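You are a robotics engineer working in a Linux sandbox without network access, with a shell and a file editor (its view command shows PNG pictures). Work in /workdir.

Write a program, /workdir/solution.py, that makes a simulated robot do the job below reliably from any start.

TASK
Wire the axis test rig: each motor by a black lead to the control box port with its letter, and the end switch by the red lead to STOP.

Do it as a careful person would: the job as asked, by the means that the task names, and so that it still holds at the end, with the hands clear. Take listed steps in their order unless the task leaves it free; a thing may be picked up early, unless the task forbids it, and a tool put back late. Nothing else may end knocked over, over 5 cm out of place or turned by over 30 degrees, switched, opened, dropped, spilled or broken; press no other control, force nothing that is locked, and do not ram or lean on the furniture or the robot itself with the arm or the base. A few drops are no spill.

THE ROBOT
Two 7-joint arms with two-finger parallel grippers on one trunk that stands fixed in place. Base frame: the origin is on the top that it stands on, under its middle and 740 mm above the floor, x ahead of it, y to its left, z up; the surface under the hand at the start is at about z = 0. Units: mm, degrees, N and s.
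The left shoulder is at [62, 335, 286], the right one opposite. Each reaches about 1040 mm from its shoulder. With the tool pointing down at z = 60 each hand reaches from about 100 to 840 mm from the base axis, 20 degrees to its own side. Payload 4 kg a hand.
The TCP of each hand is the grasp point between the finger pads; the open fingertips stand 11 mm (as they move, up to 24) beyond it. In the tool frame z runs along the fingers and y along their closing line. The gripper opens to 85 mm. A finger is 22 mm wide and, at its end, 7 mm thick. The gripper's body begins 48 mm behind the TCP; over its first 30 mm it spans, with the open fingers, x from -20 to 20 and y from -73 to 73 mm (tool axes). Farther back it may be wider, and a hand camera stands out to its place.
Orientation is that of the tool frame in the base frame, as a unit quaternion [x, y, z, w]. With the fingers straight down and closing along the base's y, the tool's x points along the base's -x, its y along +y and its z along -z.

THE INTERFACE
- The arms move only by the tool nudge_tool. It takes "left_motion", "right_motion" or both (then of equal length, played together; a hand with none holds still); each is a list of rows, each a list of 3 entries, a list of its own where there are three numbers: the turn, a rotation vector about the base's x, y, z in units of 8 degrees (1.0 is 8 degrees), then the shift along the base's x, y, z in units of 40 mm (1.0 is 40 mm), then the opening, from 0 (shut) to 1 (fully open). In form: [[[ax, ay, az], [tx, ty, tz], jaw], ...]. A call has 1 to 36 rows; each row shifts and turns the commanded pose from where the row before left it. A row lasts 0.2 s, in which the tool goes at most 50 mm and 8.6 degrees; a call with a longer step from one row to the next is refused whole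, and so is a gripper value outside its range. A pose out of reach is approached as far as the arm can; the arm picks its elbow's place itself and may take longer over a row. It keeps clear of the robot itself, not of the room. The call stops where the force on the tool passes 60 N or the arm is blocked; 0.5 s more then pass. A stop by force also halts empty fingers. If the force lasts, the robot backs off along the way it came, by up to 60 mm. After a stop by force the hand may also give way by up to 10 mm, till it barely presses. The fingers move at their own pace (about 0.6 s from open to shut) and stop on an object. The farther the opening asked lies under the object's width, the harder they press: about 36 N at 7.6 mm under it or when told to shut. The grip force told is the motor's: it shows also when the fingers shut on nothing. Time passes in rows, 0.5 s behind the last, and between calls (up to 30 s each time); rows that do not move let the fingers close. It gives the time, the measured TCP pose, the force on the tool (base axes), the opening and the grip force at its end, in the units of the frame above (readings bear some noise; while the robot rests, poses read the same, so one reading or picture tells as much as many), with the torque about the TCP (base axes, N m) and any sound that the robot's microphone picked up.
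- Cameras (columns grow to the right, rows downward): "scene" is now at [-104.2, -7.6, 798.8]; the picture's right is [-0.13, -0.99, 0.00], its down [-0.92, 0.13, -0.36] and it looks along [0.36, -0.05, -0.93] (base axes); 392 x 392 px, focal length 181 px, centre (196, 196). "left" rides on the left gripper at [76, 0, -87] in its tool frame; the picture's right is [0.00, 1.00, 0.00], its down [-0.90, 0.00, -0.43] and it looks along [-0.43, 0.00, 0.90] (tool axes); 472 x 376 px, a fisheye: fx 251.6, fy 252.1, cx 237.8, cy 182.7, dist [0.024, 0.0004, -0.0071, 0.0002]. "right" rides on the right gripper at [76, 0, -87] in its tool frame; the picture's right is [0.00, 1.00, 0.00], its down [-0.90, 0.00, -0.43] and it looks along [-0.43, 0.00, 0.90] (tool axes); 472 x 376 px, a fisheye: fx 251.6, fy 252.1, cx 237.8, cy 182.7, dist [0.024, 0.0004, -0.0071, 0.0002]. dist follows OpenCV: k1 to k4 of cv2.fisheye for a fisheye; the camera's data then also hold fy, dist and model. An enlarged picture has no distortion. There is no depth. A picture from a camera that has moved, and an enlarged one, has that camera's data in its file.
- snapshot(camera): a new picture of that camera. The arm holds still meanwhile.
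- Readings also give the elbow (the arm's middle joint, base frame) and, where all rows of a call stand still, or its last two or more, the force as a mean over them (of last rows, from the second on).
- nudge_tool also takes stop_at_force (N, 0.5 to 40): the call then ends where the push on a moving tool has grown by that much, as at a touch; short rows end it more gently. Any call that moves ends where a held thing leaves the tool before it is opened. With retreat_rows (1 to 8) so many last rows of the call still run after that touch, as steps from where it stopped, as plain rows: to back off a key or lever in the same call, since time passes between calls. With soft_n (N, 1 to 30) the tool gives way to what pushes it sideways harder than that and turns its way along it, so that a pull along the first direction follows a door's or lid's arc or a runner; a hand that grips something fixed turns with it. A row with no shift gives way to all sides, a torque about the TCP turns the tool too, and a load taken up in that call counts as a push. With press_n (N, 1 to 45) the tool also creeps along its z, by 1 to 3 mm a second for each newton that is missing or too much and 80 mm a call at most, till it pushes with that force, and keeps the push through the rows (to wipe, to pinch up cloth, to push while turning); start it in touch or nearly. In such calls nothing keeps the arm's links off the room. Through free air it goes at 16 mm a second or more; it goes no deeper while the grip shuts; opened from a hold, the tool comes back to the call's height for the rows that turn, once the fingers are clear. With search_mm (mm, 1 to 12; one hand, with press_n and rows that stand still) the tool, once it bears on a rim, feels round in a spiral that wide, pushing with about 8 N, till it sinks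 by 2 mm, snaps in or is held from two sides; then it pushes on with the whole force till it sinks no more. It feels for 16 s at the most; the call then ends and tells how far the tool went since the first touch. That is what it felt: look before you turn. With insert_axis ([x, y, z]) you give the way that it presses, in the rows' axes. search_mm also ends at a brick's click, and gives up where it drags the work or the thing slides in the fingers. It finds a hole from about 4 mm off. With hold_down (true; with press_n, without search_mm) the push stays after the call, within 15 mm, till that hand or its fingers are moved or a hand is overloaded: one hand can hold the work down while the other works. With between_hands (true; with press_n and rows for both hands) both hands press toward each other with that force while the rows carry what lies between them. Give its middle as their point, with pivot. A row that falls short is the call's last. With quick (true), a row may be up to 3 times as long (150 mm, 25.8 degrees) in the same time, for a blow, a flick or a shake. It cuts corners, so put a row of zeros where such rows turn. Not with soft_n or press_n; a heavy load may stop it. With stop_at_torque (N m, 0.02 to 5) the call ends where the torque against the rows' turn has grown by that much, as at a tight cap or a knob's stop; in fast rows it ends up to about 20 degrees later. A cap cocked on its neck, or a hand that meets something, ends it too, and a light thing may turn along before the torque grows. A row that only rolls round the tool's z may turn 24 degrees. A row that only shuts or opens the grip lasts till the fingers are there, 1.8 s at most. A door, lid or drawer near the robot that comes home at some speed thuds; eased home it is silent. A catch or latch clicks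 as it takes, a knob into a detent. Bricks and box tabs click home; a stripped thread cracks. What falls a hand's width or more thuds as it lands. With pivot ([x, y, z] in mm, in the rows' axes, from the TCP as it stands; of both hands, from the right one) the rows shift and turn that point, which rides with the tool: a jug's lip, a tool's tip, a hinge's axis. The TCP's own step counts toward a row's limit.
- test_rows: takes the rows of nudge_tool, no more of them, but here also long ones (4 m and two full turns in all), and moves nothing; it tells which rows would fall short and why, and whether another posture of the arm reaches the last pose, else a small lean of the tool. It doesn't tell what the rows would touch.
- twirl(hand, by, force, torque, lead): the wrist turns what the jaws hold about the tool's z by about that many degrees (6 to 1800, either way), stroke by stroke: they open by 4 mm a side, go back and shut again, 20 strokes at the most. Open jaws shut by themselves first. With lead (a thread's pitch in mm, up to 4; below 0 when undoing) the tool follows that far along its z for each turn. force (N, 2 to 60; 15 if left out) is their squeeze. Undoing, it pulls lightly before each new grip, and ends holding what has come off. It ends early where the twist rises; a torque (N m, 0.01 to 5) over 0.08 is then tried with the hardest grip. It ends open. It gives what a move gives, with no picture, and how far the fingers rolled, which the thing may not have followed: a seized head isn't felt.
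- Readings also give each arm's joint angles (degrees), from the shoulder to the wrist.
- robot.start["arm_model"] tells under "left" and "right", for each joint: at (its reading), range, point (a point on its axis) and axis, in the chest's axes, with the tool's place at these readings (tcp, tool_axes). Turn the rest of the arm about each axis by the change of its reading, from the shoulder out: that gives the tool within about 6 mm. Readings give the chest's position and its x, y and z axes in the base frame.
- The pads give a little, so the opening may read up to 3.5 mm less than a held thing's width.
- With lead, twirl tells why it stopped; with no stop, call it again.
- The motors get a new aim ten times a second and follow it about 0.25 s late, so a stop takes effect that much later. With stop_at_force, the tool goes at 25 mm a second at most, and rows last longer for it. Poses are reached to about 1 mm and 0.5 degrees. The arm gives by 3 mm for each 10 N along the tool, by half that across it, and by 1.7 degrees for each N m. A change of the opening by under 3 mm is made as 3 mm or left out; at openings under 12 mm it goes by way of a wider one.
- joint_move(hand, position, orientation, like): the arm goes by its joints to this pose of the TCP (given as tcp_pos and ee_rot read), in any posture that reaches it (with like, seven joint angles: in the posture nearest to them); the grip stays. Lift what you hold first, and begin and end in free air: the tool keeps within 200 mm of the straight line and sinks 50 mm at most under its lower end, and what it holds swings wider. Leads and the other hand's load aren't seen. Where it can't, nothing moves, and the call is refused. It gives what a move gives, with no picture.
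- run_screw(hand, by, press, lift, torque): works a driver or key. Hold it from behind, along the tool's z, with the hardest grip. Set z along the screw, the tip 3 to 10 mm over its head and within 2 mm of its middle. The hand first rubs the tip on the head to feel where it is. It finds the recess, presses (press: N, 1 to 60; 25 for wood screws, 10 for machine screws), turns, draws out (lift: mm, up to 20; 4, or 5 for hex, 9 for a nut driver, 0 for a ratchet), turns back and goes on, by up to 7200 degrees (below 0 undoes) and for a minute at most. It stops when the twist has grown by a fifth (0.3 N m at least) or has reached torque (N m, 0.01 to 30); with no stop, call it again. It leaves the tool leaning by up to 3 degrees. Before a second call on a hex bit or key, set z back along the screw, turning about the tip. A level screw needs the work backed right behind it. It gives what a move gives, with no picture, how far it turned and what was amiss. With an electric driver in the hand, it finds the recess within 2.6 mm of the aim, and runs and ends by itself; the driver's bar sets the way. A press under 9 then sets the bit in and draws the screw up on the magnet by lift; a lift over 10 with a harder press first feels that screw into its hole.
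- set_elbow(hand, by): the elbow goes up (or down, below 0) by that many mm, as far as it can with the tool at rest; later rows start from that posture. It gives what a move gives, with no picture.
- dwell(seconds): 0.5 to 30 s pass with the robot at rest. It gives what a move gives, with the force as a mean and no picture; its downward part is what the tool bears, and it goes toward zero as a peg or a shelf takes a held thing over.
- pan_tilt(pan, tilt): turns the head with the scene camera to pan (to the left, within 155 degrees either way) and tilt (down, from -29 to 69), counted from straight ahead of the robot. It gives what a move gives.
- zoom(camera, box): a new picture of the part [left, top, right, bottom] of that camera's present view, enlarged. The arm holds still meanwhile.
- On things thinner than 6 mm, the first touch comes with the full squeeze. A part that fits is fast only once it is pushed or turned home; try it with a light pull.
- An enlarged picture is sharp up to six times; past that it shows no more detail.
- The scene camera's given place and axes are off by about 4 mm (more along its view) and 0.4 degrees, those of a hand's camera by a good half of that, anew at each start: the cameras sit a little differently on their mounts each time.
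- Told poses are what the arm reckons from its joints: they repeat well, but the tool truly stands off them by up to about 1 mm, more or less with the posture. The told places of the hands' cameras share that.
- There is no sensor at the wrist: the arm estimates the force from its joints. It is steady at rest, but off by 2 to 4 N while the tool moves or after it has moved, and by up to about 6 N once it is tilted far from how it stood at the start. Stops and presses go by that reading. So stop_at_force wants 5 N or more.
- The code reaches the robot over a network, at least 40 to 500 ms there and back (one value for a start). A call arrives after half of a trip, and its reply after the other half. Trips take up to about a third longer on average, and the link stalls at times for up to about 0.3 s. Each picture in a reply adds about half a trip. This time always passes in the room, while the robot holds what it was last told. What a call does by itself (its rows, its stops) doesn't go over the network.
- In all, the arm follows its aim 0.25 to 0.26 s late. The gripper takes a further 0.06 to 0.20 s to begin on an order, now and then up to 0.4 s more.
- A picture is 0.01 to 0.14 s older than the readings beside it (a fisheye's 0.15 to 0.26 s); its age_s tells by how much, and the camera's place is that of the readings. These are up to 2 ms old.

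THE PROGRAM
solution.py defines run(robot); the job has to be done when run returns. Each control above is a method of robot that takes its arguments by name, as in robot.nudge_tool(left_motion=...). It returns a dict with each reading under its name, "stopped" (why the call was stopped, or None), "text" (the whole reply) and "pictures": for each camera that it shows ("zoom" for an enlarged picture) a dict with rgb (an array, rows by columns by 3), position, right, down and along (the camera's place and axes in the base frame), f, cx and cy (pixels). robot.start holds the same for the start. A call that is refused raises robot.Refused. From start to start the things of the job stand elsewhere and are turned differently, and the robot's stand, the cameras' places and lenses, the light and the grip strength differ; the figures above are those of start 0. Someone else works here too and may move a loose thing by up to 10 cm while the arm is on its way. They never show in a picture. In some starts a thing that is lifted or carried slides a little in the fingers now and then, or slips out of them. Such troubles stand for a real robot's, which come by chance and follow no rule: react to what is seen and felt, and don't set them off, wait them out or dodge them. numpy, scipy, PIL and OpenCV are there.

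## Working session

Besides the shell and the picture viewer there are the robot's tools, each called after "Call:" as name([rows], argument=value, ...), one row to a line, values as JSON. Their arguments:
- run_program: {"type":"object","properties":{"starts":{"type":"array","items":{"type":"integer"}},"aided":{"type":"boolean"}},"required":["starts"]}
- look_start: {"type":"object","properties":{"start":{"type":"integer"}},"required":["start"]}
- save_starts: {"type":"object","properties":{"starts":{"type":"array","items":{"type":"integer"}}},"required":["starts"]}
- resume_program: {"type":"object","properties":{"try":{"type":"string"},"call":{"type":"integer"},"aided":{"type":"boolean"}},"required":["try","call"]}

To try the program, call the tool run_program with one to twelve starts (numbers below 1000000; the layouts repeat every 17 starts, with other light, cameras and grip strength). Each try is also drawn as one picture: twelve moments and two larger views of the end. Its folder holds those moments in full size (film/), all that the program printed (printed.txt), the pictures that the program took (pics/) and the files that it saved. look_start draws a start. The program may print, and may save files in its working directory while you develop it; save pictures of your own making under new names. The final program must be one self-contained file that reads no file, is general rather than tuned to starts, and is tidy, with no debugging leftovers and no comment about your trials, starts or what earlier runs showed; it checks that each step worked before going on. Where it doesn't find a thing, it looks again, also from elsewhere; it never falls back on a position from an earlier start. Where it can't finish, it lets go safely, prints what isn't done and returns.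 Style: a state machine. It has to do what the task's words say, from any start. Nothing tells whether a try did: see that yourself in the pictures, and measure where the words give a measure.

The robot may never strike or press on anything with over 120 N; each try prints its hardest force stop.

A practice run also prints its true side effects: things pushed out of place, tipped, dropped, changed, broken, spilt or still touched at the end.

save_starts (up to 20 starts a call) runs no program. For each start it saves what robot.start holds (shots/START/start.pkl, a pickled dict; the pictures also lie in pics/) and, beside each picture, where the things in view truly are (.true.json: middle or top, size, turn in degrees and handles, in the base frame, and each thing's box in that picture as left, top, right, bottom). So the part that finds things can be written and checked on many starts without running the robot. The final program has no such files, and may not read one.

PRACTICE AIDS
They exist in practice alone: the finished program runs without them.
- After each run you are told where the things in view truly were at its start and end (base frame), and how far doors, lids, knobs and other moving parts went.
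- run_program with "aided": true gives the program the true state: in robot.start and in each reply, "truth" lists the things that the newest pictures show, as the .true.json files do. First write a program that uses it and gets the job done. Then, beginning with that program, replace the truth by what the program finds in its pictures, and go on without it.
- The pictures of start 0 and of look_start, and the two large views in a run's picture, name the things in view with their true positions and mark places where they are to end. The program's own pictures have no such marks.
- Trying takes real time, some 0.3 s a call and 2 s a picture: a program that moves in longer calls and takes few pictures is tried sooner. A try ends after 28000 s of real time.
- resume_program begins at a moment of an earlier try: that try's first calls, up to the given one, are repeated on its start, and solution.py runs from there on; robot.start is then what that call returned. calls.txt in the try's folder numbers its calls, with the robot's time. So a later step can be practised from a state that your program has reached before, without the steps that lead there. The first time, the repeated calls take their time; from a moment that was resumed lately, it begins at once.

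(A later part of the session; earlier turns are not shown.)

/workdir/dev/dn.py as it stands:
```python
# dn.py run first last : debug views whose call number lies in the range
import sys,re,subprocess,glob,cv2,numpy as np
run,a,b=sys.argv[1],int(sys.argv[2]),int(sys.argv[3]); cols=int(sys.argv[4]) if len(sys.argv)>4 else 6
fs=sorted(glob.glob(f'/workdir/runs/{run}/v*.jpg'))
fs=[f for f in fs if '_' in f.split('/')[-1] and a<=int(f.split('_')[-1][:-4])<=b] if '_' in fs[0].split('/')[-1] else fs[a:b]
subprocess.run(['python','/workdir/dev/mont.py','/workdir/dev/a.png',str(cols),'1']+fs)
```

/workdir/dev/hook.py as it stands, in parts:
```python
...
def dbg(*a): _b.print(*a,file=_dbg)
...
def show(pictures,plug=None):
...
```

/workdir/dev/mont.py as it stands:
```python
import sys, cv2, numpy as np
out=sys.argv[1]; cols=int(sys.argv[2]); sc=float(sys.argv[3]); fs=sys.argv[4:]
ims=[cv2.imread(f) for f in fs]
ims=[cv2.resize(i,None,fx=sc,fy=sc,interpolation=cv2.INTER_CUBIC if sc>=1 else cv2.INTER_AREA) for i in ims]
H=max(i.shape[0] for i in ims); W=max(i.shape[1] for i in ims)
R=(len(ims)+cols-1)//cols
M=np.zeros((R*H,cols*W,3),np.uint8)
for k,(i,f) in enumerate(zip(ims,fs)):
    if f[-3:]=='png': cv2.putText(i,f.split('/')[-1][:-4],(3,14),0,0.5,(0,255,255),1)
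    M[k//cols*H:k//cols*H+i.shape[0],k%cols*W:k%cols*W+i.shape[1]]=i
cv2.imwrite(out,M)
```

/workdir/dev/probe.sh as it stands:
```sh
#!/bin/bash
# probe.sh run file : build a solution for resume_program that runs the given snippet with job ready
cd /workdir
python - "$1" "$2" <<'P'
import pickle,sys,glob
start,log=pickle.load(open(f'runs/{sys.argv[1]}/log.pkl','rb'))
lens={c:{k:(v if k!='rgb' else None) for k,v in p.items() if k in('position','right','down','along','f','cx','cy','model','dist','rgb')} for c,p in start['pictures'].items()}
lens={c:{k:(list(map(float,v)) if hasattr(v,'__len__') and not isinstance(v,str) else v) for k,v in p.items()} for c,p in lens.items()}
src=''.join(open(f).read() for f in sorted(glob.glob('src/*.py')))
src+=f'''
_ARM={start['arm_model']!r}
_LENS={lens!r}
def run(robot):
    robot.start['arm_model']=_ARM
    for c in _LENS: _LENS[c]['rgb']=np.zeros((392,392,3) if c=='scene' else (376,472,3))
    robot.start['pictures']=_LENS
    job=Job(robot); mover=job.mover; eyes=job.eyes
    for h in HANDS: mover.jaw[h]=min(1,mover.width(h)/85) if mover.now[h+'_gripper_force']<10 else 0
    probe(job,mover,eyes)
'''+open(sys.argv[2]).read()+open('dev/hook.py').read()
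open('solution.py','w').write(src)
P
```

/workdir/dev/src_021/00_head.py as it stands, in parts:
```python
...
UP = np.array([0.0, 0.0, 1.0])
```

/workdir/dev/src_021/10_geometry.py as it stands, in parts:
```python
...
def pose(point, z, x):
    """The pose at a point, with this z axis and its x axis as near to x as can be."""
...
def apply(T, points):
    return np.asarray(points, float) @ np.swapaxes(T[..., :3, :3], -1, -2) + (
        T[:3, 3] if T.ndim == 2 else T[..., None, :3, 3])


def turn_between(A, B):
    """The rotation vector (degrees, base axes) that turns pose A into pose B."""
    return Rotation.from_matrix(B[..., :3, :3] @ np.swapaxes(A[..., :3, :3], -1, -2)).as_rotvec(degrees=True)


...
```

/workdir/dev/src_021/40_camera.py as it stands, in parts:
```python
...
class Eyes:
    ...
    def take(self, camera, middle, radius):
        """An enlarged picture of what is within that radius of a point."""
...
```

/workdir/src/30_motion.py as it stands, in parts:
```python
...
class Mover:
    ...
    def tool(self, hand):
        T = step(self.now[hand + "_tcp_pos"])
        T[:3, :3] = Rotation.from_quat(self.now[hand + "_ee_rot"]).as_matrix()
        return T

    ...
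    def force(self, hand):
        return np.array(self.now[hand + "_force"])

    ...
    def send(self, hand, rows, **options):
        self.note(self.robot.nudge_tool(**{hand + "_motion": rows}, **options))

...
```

Call:
resume_program(try="021_start0", call=551, aided=true)

```text
start 0: the program ran to its end; ended at 1199 s after 26 calls; force stops 0; side effects: rig lead stop b is still touched; picture: runs/025_start0/film.png
truly, at the start (base frame, mm): black motor lead middle [63.0, -110.0, 11.0]; motor plug middle [75.0, -208.0, 6.0], turned -15.0 degrees; motor plug middle [35.0, -203.0, 6.0], turned 79.0 degrees; black motor lead middle [5.0, -199.0, 14.0]; motor plug middle [-49.0, -279.0, 6.0], turned -73.0 degrees; black motor lead middle [419.0, 231.0, 6.0]; motor plug middle [342.0, 173.0, 6.0], turned 161.0 degrees; motor plug middle [323.0, 209.0, 6.0], turned 161.0 degrees; red switch lead middle [178.0, -171.0, 13.0]; switch plug middle [164.0, -193.0, 6.0], turned 71.0 degrees; switch plug middle [126.0, -181.0, 6.0], turned 27.0 degrees; axis test rig middle [354.0, -158.0, 34.0], turned 101.0 degrees; yellow towel middle [253.0, -606.0, 19.0], its own corners [[196.0, -553.0, 1.0], [156.0, -627.0, 1.0], [375.0, -639.0, 1.0], [322.0, -476.0, 1.0]], 27% lying open
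truly, at the end (base frame, mm): black motor lead middle [1.0, -140.0, 9.0]; motor plug middle [72.0, -210.0, 6.0], turned 7.0 degrees; motor plug middle [-7.0, -248.0, 6.0], turned -84.0 degrees; black motor lead middle [363.0, -213.0, 93.0]; motor plug middle [393.0, -261.0, 79.0], turned -79.0 degrees; motor plug middle [293.0, -201.0, 67.0], turned -78.0 degrees; black motor lead middle [355.0, -164.0, 84.0]; motor plug middle [282.0, -142.0, 67.0], turned 99.0 degrees; motor plug middle [365.0, -119.0, 79.0], turned -79.0 degrees; red switch lead middle [498.0, 46.0, 296.0]; switch plug middle [510.0, 27.0, 285.0], turned -77.0 degrees; switch plug middle [479.0, 3.0, 370.0], turned -60.0 degrees; axis test rig middle [354.0, -158.0, 34.0], turned 101.0 degrees
cpu 0.2 calls 26
```

```bash
cd /workdir; R=$(ls runs | tail -1); grep -v "^  #" runs/$R/debug.txt | cut -c1-200; python dev/dn.py $R 0 200 6
```

```text
MISS
MISS
MISS
>> cpu 0.2 calls 26
```

View /workdir/dev/a.png

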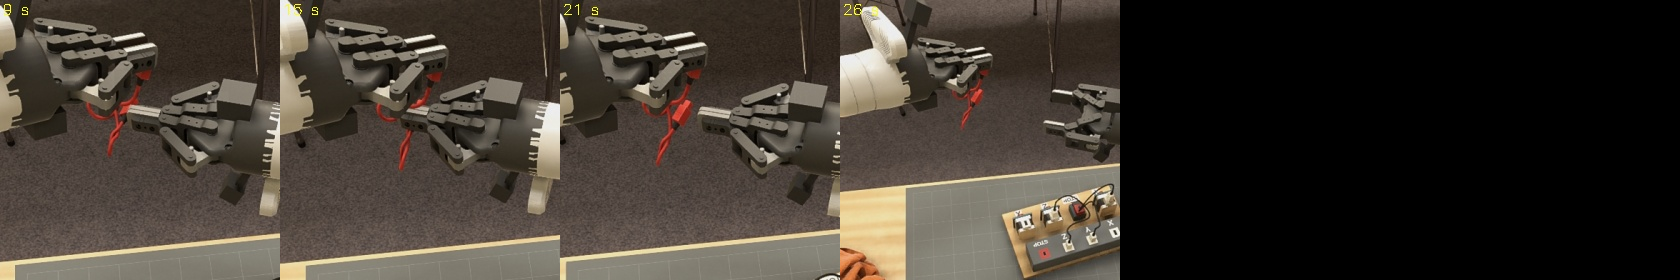

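```bash
cd /workdir; R=$(ls runs | tail -1); grep -v "zoom\|dwell" runs/$R/debug.txt | cut -c1-130 | sed -n 5,22p; ls runs/$R/pics | head
```

```text
  #5 nudge r  t1166.6 p[438.9, -96.2, 306.7] F[2.1, 0.6, 2.1] w69.9 q[-16, 38, -5, 138, -98, 86, -4] 
  #6 nudge r {'stop_at_force': 9} t1171.6 p[476.4, 5.9, 306.2] F[1.8, 0.2, 0.4] w69.9 q[-1, 39, -12, 132, -118, 79, -5] 
  #7 nudge r  t1173.1 p[476.4, 6.0, 307.0] F[0.7, 0.6, 2.2] w0.0 q[-1, 39, -12, 132, -118, 79, -5] 
MISS
  #10 nudge r  t1176.0 p[476.4, 6.0, 306.9] F[0.6, 0.7, 2.2] w69.9 q[-1, 39, -12, 132, -118, 79, -5] 
  #11 nudge l {'stop_at_force': 7} t1176.8 p[470.7, 15.1, 390.2] F[-1.7, -0.9, -1.3] w12.8 q[-14, 10, -29, 130, -116, 48, 145] 
  #12 nudge r {'stop_at_force': 9} t1178.5 p[485.0, 29.1, 306.4] F[1.5, -0.6, 2.2] w69.9 q[2, 40, -13, 129, -121, 77, -6] 
  #13 nudge r  t1180.0 p[485.1, 29.1, 306.6] F[1.5, -0.7, 2.6] w0.0 q[2, 40, -14, 130, -122, 77, -5] 
MISS
  #16 nudge r  t1182.9 p[485.0, 29.1, 306.5] F[1.1, -0.6, 2.7] w69.9 q[2, 40, -14, 130, -122, 77, -5] 
  #17 nudge l {'stop_at_force': 7} t1183.8 p[470.8, 15.2, 389.9] F[-1.5, -1.0, -1.4] w12.8 q[-14, 10, -29, 130, -116, 48, 145] 
  #18 nudge r {'stop_at_force': 9} t1186.5 p[468.6, -17.9, 307.0] F[1.6, 1.7, 0.6] w69.9 q[-4, 39, -11, 134, -114, 80, -5] 
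  #19 nudge r  t1188.3 p[468.5, -17.6, 306.9] F[1.7, 1.8, 0.7] w0.0 q[-4, 39, -11, 134, -114, 80, -5] 
MISS
  #22 nudge r  t1191.2 p[468.5, -17.6, 306.8] F[1.7, 1.7, 0.7] w69.9 q[-4, 39, -11, 134, -114, 80, -5] 
  #23 nudge r {'stop_at_force': 9} t1196.3 p[430.8, -120.4, 306.8] F[1.8, 1.5, 2.6] w69.9 q[-20, 37, -4, 139, -93, 88, -4] 
  #24 nudge l  t1197.2 p[471.9, 15.0, 390.0] F[-1.5, -0.8, -0.6] w12.8 q[-14, 10, -29, 130, -116, 48, 145] 
>> cpu 0.2 calls 26
612_zoom.json
612_zoom.png
618_zoom.json
618_zoom.png
624_zoom.json
624_zoom.png
630_zoom.json
630_zoom.png
```

```bash
cd /workdir; cat dev/ins.py | head -30; python dev/ins.py runs/021_start7 runs/021_start12 runs/021_start8 runs/021_start0 2>&1 | cut -c1-230 | head -70
```

```text
import sys,re
for run in sys.argv[1:]:
    cur=''
    for l in open(f'/workdir/{run}/debug.txt'):
        l=l.strip()
        if l.startswith('STATE aim_plug'):
            if cur: print(cur)
            cur=run.split('start')[1]+' '
        elif l.startswith('FIT held') and "',)" in l: cur+=re.sub(r"FIT held \('(.)\w+',\) ",r'\1',l).replace('.]',']').replace('. ',' ').replace('  ',' ')+' '
        elif l.startswith('SLOTSCORE'): cur+='s%.2f '%float(l.split()[1])
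        elif l.startswith('TOUCH'): cur+='T'+re.sub(r'\s+',' ',l[6:])+' '
        elif l.startswith('PUSH'): cur+=re.sub(r'\s+',' ',l[5:].replace(' {} ','').replace(" {'search_mm': 3.5} ",'S').replace(' False','').replace(' True','!'))+' '
        elif l.startswith('SNAG'): cur+=l+' '
    print(cur)
7 r[77 66 65] [-0 -0 -0] [-0.1 -0.1 -0 ] s0.98 T[-0.1 -0.2 -6.8] 12[-0.3 -0.6 -6. ] 25[-1.1 -0.9 -4.4] 35[-2.3 -1.2 -2.6] 45[-2.6 -0.8 9.9]! 
7 l[76 67 67] [ 0 0 -0] [ 0 -0 -0] s0.98 T[-0.2 -0.3 -6.3] 12[-0.3 -0. -5.6] 25[0.1 0.1 0.7]! 
7 r[62 58 57] [-0.1 -0.2 -0.1] [-0.1 0.1 -0 ] 
7 l[76 66 64] [-0  0.1 -0 ] [ 0.1 0 -0 ] s0.98 T[ 0.1 -0.2 -3.8] 12[ 0.4 -0.1 -2.3] 25[ 0.2 -0.1 1.9]! 
7 r[53 53 56] [-3.9 -0.4 -1.5] [ 0.2 -24  -2 ] s0.98 T[ 4.8 -0. -10.3] 12[ 4.5 -0. -10.3] 20S[ 7. -0.1 -1.3] 25[ 7.6 0. -0.2] 35[10.3 -0.1 4.6] 45[ 8.5 -1.1 8.4] 
7 r[70 65 60] [-0.1 0.1 -0.1] [ 0.1 0 -0 ] s0.99 T[ 1.1 0. -7.1] 12[ 1. 0.2 -6.3] 25[ 3.1 -0.4 -4.7] 
7 r[72 68 68] [-0.4 -0.1 -0.2] [-0.1 -0.2 0.1] s0.98 T[ 1. -0.2 -7.3] 12[ 1.3 0.2 -7.1] 20S[ 5.6 1. -4.3] 25[ 8.5 0.8 -2.5] 35[14.6 0.3 5.6] 
7 r[74 66 61] [-0.1 -0 -0.1] [-0 -0 0] s0.99 T[ 0.8 0.3 -6. ] 12[ 1. 0.4 -5.7] 25[ 4.6 0.9 -1.9] 35[5.2 0.6 0.8] 45[ 3.3 -0. 14.6]! 
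7 r[83 73 71] [ 0.1 -0  0 ] [ 0.1 0 -0.1] s0.96 T[ 0.4 -0.3 -6.5] 12[ 0.2 -0.3 -6.3] 25[ 0.5 -0.4 -0.2]! 
7 l[91 81 80] [-0  0.1 -0 ] [-0.1 -0  0.1] s0.98 T[-0.3 -0. -3.6] 12[-0.1 0.1 1.1]! 
7 l[68 64 63] [0.1 0.1 0 ] [0.1 0.2 0 ] s0.97 T[ 0.4 -0.4 -5.9] 12[ 0.4 -0.4 -5.9] 25[ 0.5 -0.5 -5.9] 
7 l[67 64 63] [-0 0 -0] [0 0.2 0 ] s0.97 T[-0.8 -0.3 -5.4] 12[-0.6 0.1 -4.2] 25[-0.3 -0. 2.1]! 
7 r[76 66 64] [-0 -0 -0] [ 0.1 -0.1 -0.1] s0.97 T[ 0.2 -0.2 -5.3] 12[ 0.2 -0.2 -5.3] 25[0.2 0. 0.2]! 
12 r[75 65 63] [-0 -0 -0] [-0.1 0.1 -0 ] s0.99 T[ 0.5 0.3 -5.8] 12[ 0.2 0.1 -5.4] 25[0.3 0.3 0.7]! 
12 l[79 69 67] [ 0 -0 -0] [-0.1 0.1 0 ] s0.98 T[ 0.1 -0.4 -5.6] 12[-0.1 -0.5 -4.9] 25[ 0.1 -0.5 0.3]! 
12 l[77 66 64] [-0 -0 -0] [0 0.1 0.1] s0.96 T[ 0.2 -0.2 -5.3] 12[ 0.3 -0.2 -5.2] 25[ 0.3 -0.2 0.8]! 
12 r[78 68 68] [-0.1 -0 -0 ] [-0  0  0.1] s0.98 T[-0.1 -0.1 -6.5] 12[-0. -0. -6.1] 25[ 0.1 -0. -6. ] 
12 r[74 64 64] [0 0 0] [-0  0  0.1] s0.99 T[-0.3 0.7 -6.9] 12[-0.3 0.1 -6. ] 25[-0. 0. 0.5]! 
12 r[92 82 80] [ 0 -0 0] [0 0.2 0 ] s0.67 T[-0.3 0.2 -5.7] 12[-0.1 0.3 -4.4] 25[0.3 0.3 0.7]! 
12 l[91 81 79] [ 0 0 -0] [0.1 0.2 0.1] s0.98 T[-0.4 0.1 -3.8] 12[-0.4 -0. -3.7] 25[-0.1 0.2 0.6]! 
12 l[77 67 65] [-0 -0 -0] [0 0 0] s0.19 T[-0. -0.5 -5.7] 12[-0.1 -0.4 -5.1] 25[ 0.2 -0.8 0.8]! SNAG [ 0.3  3.8 -2.8] SNAG [-0.1  1.2 -2.2] SNAG [ 0.9  1.6 -1.7] SNAG [ 1.5  3.7 -0.9] SNAG [-3.7  6.2 -2. ] 
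12 r[68 77 76] [-2 -0.1 -1.1] [-0 -7  0.6] s0.07 T[ 1.4 0.3 -11.6] 12[ 0.9 0.1 -7.5] 20S[-0.7 1.8 -6.4] 25[-1.5 1.9 -4.8] 35[-1.6 2.5 -4.3] 45[-1.9 2.3 -2.5] 
12 r[69 74 73] [-0.4 0 -0.8] [ 0.5 1.2 -0.9] s0.14 T[ 0.9 -0.2 -10.5] 12[-0.1 0.2 -6.9] 20S[-1.8 1.7 -5.9] 25[-2.5 2.1 -4.2] 35[-2.7 2. -2.8] 45[-2.7 2.1 -1.8] 
12 r[84 75 73] [-0.2 -0.1 -0.1] [-0  0.5 0.1] s0.21 T[ 0.2 0.6 -6.3] 12[ 0.2 0.6 -6.3] 25[ 0.1 0.7 -6.3] 
12 r[87 76 74] [-0 0 -0] [-0  0.1 0.1] s0.42 T[ 0.8 0.7 -6.3] 12[ 0.5 0.8 -6.3] 25[ 0.5 0.9 -6.3] 
12 r[67 57 56] [-0 -0 -0] [-0.1 0  0 ] s0.75 T[ 0.3 0.4 -7.7] 12[ 0.2 0.6 -7.4] 20S[ 0.2 -0.2 0. ]! 
12 l[74 65 64] [0.1 0 0 ] [-0  0.1 0 ] s0.98 T[-0.3 -0. -7. ] 12[ 0. -0.3 -5.4] 25[ 0.3 -0.4 0.1]! 
8 r[72 63 60] [-0.1 -0 -0.1] [-0.1 0.1 -0 ] s0.99 T[ 0.1 0.1 -5.7] 12[ 0.2 -0.1 -3.8] 25[ 0.2 -0.1 0.7]! 
8 r[82 71 69] [-0 -0 -0] [-0  0.1 0 ] s0.98 T[-0.2 -0.3 -6.4] 12[-0.2 -0. -4.9] 25[-0.2 0.3 -0. ]! 
8 r[74 66 64] [ 0 -0 0] [-0  0.1 -0.1] s0.99 T[-0.2 0.1 -4.6] 12[-0. 0.2 -3.5] 25[-0.1 0.1 1. ]! 
8 r[74 68 67] [-0.1 0 -0 ] [-0 -0.1 0 ] s0.99 T[ 0.2 -0.3 -6.5] 12[ 0.2 -0.4 -5.3] 25[ 0.1 -0. 0.5]! 
8 r[37 54 59] [-1.9 -0.7 -0.7] [ 2.2 -34.4  0.5] s0.97 T[ 1.9 -0.7 -5.2] 12[ 1.1 -0.2 -5.4] 25[-3.6 0.2 -3.5] 35[-7.1 0.4 -1.2] 45[-12.9 0. 1.3] 
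8 l[73 79 77] [-1.6 -0.1 -1 ] [-0.1 -5.7 0.4] s0.69 T[ 0.9 0.4 -7.6] 12[ 0.4 0.2 -7.5] 20S[-2.1 -0.8 -2.5] 25[-2.2 -0.8 -2.4] 35[-2.2 -0.9 -1.2] 45[-2.3 -0.6 5.4]! 
8 r[75 68 66] [-0.1 0.1 0 ] [ 0 -0.3 -0 ] s0.68 T[ 2.6 -1.3 -10.6] 12[ 3. -2.7 -9.5] 20S[2. 0.2 1.1]! 
8 l[77 67 65] [-0  0.1 0 ] [ 0.1 0.1 -0 ] s0.98 T[ 0.4 -0.7 -6.7] 12[ 0.5 -0.5 -6.5] 25[ 0.3 -0. 0.6]! 
8 r[82 72 70] [-0  0.1 -0 ] [ 0 -0 -0] s0.99 T[ 0.6 -0.2 -6.9] 12[ 0.1 0.1 -4.9] 25[-2.4 -0.2 -2.5] 35[-3.7 0.1 1. ] 45[-4.4 -0.3 11.9]! 
0 r[71 63 62] [-0.1 0.1 -0.1] [ 0.2 0.1 -0.1] s0.99 T[ 0.1 -0.4 -6.7] 12[ 0.1 -0.4 -6.4] 25[ 0.1 -0.1 -3.7] 35[ 0.1 -0.2 0.2]! 
0 r[78 68 66] [-0 -0.1 -0 ] [-0  0.1 0 ] s0.99 T[-0.7 0.9 -6.2] 12[-0.6 0.7 -5.8] 25[-0.6 0.1 1.4]! 
0 r[82 75 73] [-0 -0 -0] [-0  0.1 0.2] s0.98 T[ 0.3 0.2 -4.4] 12[ 0.1 0.5 -3. ] 25[-0.3 0.3 1.4]! 
0 l[66 57 57] [-0  0 -0.1] [-0  0.1 0.1] s0.99 T[-0.5 -0.2 -6.7] 12[-0.4 -0.3 -6.2] 25[ 1.4 -0.4 0.4]! 
0 l[87 77 75] [-0 0 -0] [-0.1 0.1 0 ] s0.95 T[-0.6 -0. -4.7] 12[-0.7 -0.1 -3.5] 25[-0.2 -0.3 1.4]! SNAG [-1.7  1.2 -3.9] 
```

```bash
cd /workdir; grep -n -m1 -A14 "^START" runs/021_start7/debug.txt | cut -c1-220; grep -n -B12 "^PUSH 25 {} \[ 3.1" runs/021_start7/debug.txt | cut -c1-200 | tail -9
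```

```text
266:START [  0.1   0.2 -11.8] [ 0.1  0.  -0. ]
267-  #209 nudge r {'stop_at_force': 6} t472.5 p[249.3, 30.0, 96.8] F[-0.7, -1.2, 0.5] w16.0 q[77, 31, 22, 112, -18, 41, -127] ['stopped in row 3 (right hand): the force on the tool changed by as muc']
268-TOUCH [-0.1 -0.2 -6.8]
269-  #210 nudge r {'press_n': 12} t475.2 p[249.7, 30.3, 95.9] F[-2.0, -4.2, 12.4] w16.0 q[77, 31, 22, 112, -19, 41, -127] 
270-PUSH 12 {} [-0.3 -0.6 -6. ] False
271-  #211 nudge r {'press_n': 25} t477.9 p[249.8, 31.1, 94.3] F[-2.9, -5.7, 26.3] w16.0 q[77, 31, 22, 112, -19, 41, -127] 
272-PUSH 25 {} [-1.1 -0.9 -4.4] False
273-  #212 nudge r {'press_n': 35} t480.7 p[250.0, 32.4, 92.5] F[-3.8, -6.6, 36.5] w16.0 q[76, 31, 21, 112, -19, 40, -127] 
274-PUSH 35 {} [-2.3 -1.2 -2.6] False
275-  #213 nudge r {'press_n': 45} t483.4 p[249.3, 32.6, 80.1] F[-7.1, -5.4, 45.6] w16.0 q[77, 33, 21, 112, -20, 38, -127] ['heard: snap']
276-PUSH 45 {} [-2.6 -0.8  9.9] True
277-  #214 nudge r  t484.3 p[249.1, 32.3, 80.1] F[-2.8, 2.3, 14.4] w16.0 q[77, 33, 21, 112, -20, 38, -126] 
278-  #215 nudge r  t485.2 p[249.1, 32.3, 80.2] F[-1.7, 3.5, 7.6] w16.0 q[77, 33, 21, 112, -20, 38, -126] 
279-  #216 nudge r  t486.1 p[249.2, 32.3, 80.2] F[-0.8, 3.2, 3.0] w16.0 q[76, 33, 21, 112, -20, 38, -126] 
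280-STATE release
780-  #585 nudge r  t1311.4 p[146.5, 154.0, 118.1] F[1.2, 0.1, 0.2] w16.0 q[77, 33, -2, 99, -2, 42, 24] ['stops so far: 1, the hardest at 60 N']
781-  #586 dwell r  t1312.7 p[146.4, 153.9, 117.8] F[1.2, 0.0, 0.3] w16.0 q[77, 33, -2, 99, -2, 42, 24] ['stops so far: 1, the hardest at 60 N']
782-START [  1.3  -0.6 -12.7] [0.3 0.1 0.1]
783-  #587 nudge r {'stop_at_force': 6} t1314.1 p[146.9, 154.4, 112.2] F[0.7, -0.9, 0.7] w16.0 q[78, 34, 0, 100, -4, 41, 26] ['stops so far: 1, the hardest at 60 N', 'stopped in row 3 (right hand): th
784-TOUCH [ 1.1  0.  -7.1]
785-  #588 nudge r {'press_n': 12} t1316.8 p[147.1, 154.4, 111.4] F[-0.7, -2.3, 12.0] w16.0 q[78, 34, 0, 100, -3, 41, 25] ['stops so far: 1, the hardest at 60 N']
786-PUSH 12 {} [ 1.   0.2 -6.3] False
787-  #589 nudge r {'press_n': 25} t1319.6 p[146.1, 156.5, 110.0] F[-3.4, -4.5, 25.2] w16.0 q[78, 34, 0, 100, -3, 40, 25] ['stops so far: 1, the hardest at 60 N']
788:PUSH 25 {} [ 3.1 -0.4 -4.7] False
```

```bash
cd /workdir; cat > dev/p_push.py <<'E'
def probe(job,mover,eyes):
    hand='right'; mover.jaw[hand]=0
    show([eyes.take(hand,apply(mover.tool(hand),(0,0,30)),35)])
    for k in range(9):
        mover.send(hand,[[[0,0,0],[0,0,-1/40],0]]*2)
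        dbg(turn_between(pose((0,0,0),-UP,mover.tool(hand)[:3,0]),mover.tool(hand)),mover.now[hand+'_torque'])
        if mover.snaps or mover.force(hand)[2]>44: break
    show([eyes.take(hand,apply(mover.tool(hand),(0,0,30)),35)])
E
dev/probe.sh 021_start7 dev/p_push.py
```

```text
(no output)
```

Call:
resume_program(try="021_start7", call=210, aided=true)

```text
start 7: the program ran to its end; ended at 487 s after 12 calls; force stops 0; side effects: rig lead x a is still touched; picture: runs/026_start7/film.png
truly, at the start (base frame, mm): black motor lead middle [450.0, 257.0, 15.0]; motor plug middle [441.0, 325.0, 6.0], turned -158.0 degrees; motor plug middle [481.0, 328.0, 6.0], turned -60.0 degrees; black motor lead middle [573.0, 120.0, 4.0]; motor plug middle [514.0, 197.0, 6.0], turned 72.0 degrees; motor plug middle [549.0, 216.0, 6.0], turned 80.0 degrees; black motor lead middle [0.0, -119.0, 12.0]; motor plug middle [77.0, -162.0, 6.0], turned 16.0 degrees; motor plug middle [54.0, -196.0, 6.0], turned -90.0 degrees; red switch lead middle [363.0, 201.0, 10.0]; switch plug middle [303.0, 266.0, 6.0], turned -72.0 degrees; switch plug middle [341.0, 279.0, 6.0], turned 110.0 degrees; axis test rig middle [178.0, 52.0, 34.0], turned -83.0 degrees
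truly, at the end (base frame, mm): black motor lead middle [298.0, 92.0, 55.0]; motor plug middle [249.0, 34.0, 70.0], turned 97.0 degrees; motor plug middle [388.0, 72.0, 9.0], turned 132.0 degrees; black motor lead middle [573.0, 120.0, 4.0]; motor plug middle [514.0, 197.0, 6.0], turned 72.0 degrees; motor plug middle [549.0, 216.0, 6.0], turned 80.0 degrees; black motor lead middle [0.0, -119.0, 12.0]; motor plug middle [77.0, -162.0, 6.0], turned 16.0 degrees; motor plug middle [54.0, -196.0, 6.0], turned -90.0 degrees; red switch lead middle [363.0, 201.0, 10.0]; switch plug middle [303.0, 266.0, 6.0], turned -72.0 degrees; switch plug middle [341.0, 279.0, 6.0], turned 110.0 degrees; axis test rig middle [178.0, 52.0, 34.0], turned -83.0 degrees; yellow towel middle [247.0, 606.0, 19.0], its own corners [[304.0, 553.0, 1.0], [344.0, 627.0, 1.0], [125.0, 639.0, 1.0], [178.0, 476.0, 1.0]], 27% lying open; orange terminal plug middle [312.0, 766.0, 18.0], turned -90.0 degrees; memory stick middle [268.0, 766.0, 28.0], turned -90.0 degrees
cpu 0.1 calls 12
```

```bash
cd /workdir; R=$(ls runs | tail -1); grep -v "zoom\|dwell" runs/$R/debug.txt | cut -c1-200; python dev/dn.py $R 0 100 6
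```

```text
  #2 nudge r  t476.7 p[249.7, 30.2, 96.1] F[-2.5, -4.5, 14.1] w16.0 q[77, 31, 22, 112, -19, 41, -127] 
[0.2 1.1 0. ] [0.01, -0.18, -0.08]
  #3 nudge r  t477.8 p[249.8, 30.2, 94.8] F[-2.9, -5.1, 16.5] w16.0 q[77, 31, 22, 112, -19, 41, -127] 
[0.2 1.1 0. ] [-0.02, -0.22, -0.05]
  #4 nudge r  t478.9 p[249.7, 30.3, 94.8] F[-2.1, -6.1, 20.5] w16.0 q[77, 31, 22, 112, -19, 41, -127] 
[0.3 1.  0. ] [-0.05, -0.23, -0.04]
  #5 nudge r  t480.0 p[249.8, 30.7, 94.5] F[-2.6, -5.1, 23.9] w16.0 q[77, 31, 22, 112, -19, 41, -127] 
[0.2 1.1 0. ] [-0.02, -0.18, -0.03]
  #6 nudge r  t481.1 p[249.9, 31.3, 94.1] F[-3.0, -6.4, 27.6] w16.0 q[77, 31, 22, 112, -19, 41, -127] 
[0.3 1.  0. ] [0.04, -0.14, 0.01]
  #7 nudge r  t482.2 p[249.9, 31.4, 93.8] F[-3.2, -5.7, 29.5] w16.0 q[77, 31, 22, 112, -19, 41, -127] 
[0.5 1.1 0. ] [0.06, -0.11, 0.0]
  #8 nudge r  t483.3 p[249.8, 32.4, 93.3] F[-3.4, -6.0, 32.7] w16.0 q[76, 31, 22, 112, -19, 41, -127] 
[0.4 1.2 0. ] [0.03, -0.08, 0.0]
  #9 nudge r  t484.4 p[249.6, 32.4, 92.3] F[-3.8, -5.7, 35.5] w16.0 q[76, 31, 21, 112, -19, 40, -127] 
[0.7 1.1 0. ] [0.03, -0.08, 0.0]
  #10 nudge r  t485.5 p[249.8, 32.5, 91.8] F[-4.3, -6.1, 38.4] w16.0 q[76, 31, 21, 112, -19, 40, -126] 
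[0.7 1.2 0. ] [-0.05, -0.07, -0.02]
>> cpu 0.1 calls 12
```

```bash
cd /workdir; cat > dev/p_push.py <<'E'
def probe(job,mover,eyes):
    hand='right'; mover.jaw[hand]=0
    ref=np.array([249.3,30.0,0]); idle=np.array([-0.7,-1.2,0.5])
    for push in (12,18,25,32,39,45):
        shift=(ref-mover.tool(hand)[:3,3]+0.15*(mover.force(hand)-idle))*[1,1,0]
        dbg(shift)
        mover.send(hand,[[[0,0,0],(shift/40/4).tolist(),0]]*4+[[[0,0,0],[0,0,0],0]]*6,press_n=push,insert_axis=[0,0,-1])
        if mover.snaps: break
E
dev/probe.sh 021_start7 dev/p_push.py
```

```text
(no output)
```

Call:
resume_program(try="021_start7", call=210)

```text
start 7: the program ran to its end; ended at 483 s after 3 calls; force stops 0; side effects: rig lead x a is still touched; picture: runs/027_start7/film.png
truly, at the start (base frame, mm): black motor lead middle [450.0, 257.0, 15.0]; motor plug middle [441.0, 325.0, 6.0], turned -158.0 degrees; motor plug middle [481.0, 328.0, 6.0], turned -60.0 degrees; black motor lead middle [573.0, 120.0, 4.0]; motor plug middle [514.0, 197.0, 6.0], turned 72.0 degrees; motor plug middle [549.0, 216.0, 6.0], turned 80.0 degrees; black motor lead middle [0.0, -119.0, 12.0]; motor plug middle [77.0, -162.0, 6.0], turned 16.0 degrees; motor plug middle [54.0, -196.0, 6.0], turned -90.0 degrees; red switch lead middle [363.0, 201.0, 10.0]; switch plug middle [303.0, 266.0, 6.0], turned -72.0 degrees; switch plug middle [341.0, 279.0, 6.0], turned 110.0 degrees; axis test rig middle [178.0, 52.0, 34.0], turned -83.0 degrees
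truly, at the end (base frame, mm): black motor lead middle [297.0, 89.0, 56.0]; motor plug middle [249.0, 32.0, 67.0], turned 97.0 degrees; motor plug middle [388.0, 72.0, 9.0], turned 132.0 degrees; black motor lead middle [573.0, 120.0, 4.0]; motor plug middle [514.0, 197.0, 6.0], turned 72.0 degrees; motor plug middle [549.0, 216.0, 6.0], turned 80.0 degrees; black motor lead middle [0.0, -119.0, 12.0]; motor plug middle [77.0, -162.0, 6.0], turned 16.0 degrees; motor plug middle [54.0, -196.0, 6.0], turned -90.0 degrees; red switch lead middle [363.0, 201.0, 10.0]; switch plug middle [303.0, 266.0, 6.0], turned -72.0 degrees; switch plug middle [341.0, 279.0, 6.0], turned 110.0 degrees; axis test rig middle [178.0, 52.0, 34.0], turned -83.0 degrees; yellow towel middle [247.0, 606.0, 19.0], its own corners [[304.0, 553.0, 1.0], [344.0, 627.0, 1.0], [125.0, 639.0, 1.0], [178.0, 476.0, 1.0]], 27% lying open; orange terminal plug middle [312.0, 766.0, 18.0], turned -90.0 degrees; memory stick middle [268.0, 766.0, 28.0], turned -90.0 degrees
cpu 0.0 calls 3
```

```bash
cd /workdir; R=$(ls runs | tail -1); grep -v "zoom\|dwell" runs/$R/debug.txt | cut -c1-200
```

```text
[-0.5 -0.6 -0. ]
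  #1 nudge r {'press_n': 12} t477.9 p[249.5, 30.1, 96.1] F[-1.2, -3.1, 13.3] w16.0 q[77, 31, 22, 112, -19, 41, -127] 
[-0.3 -0.4 -0. ]
  #2 nudge r {'press_n': 18} t480.6 p[249.6, 30.1, 94.8] F[-1.6, -3.9, 17.2] w16.0 q[77, 31, 22, 112, -19, 41, -127] 
[-0.4 -0.5 -0. ]
  #3 nudge r {'press_n': 25} t483.4 p[249.5, 29.9, 91.1] F[-1.6, -2.8, 24.3] w16.0 q[77, 31, 22, 112, -19, 39, -127] ['heard: snap']
>> cpu 0.0 calls 3
```

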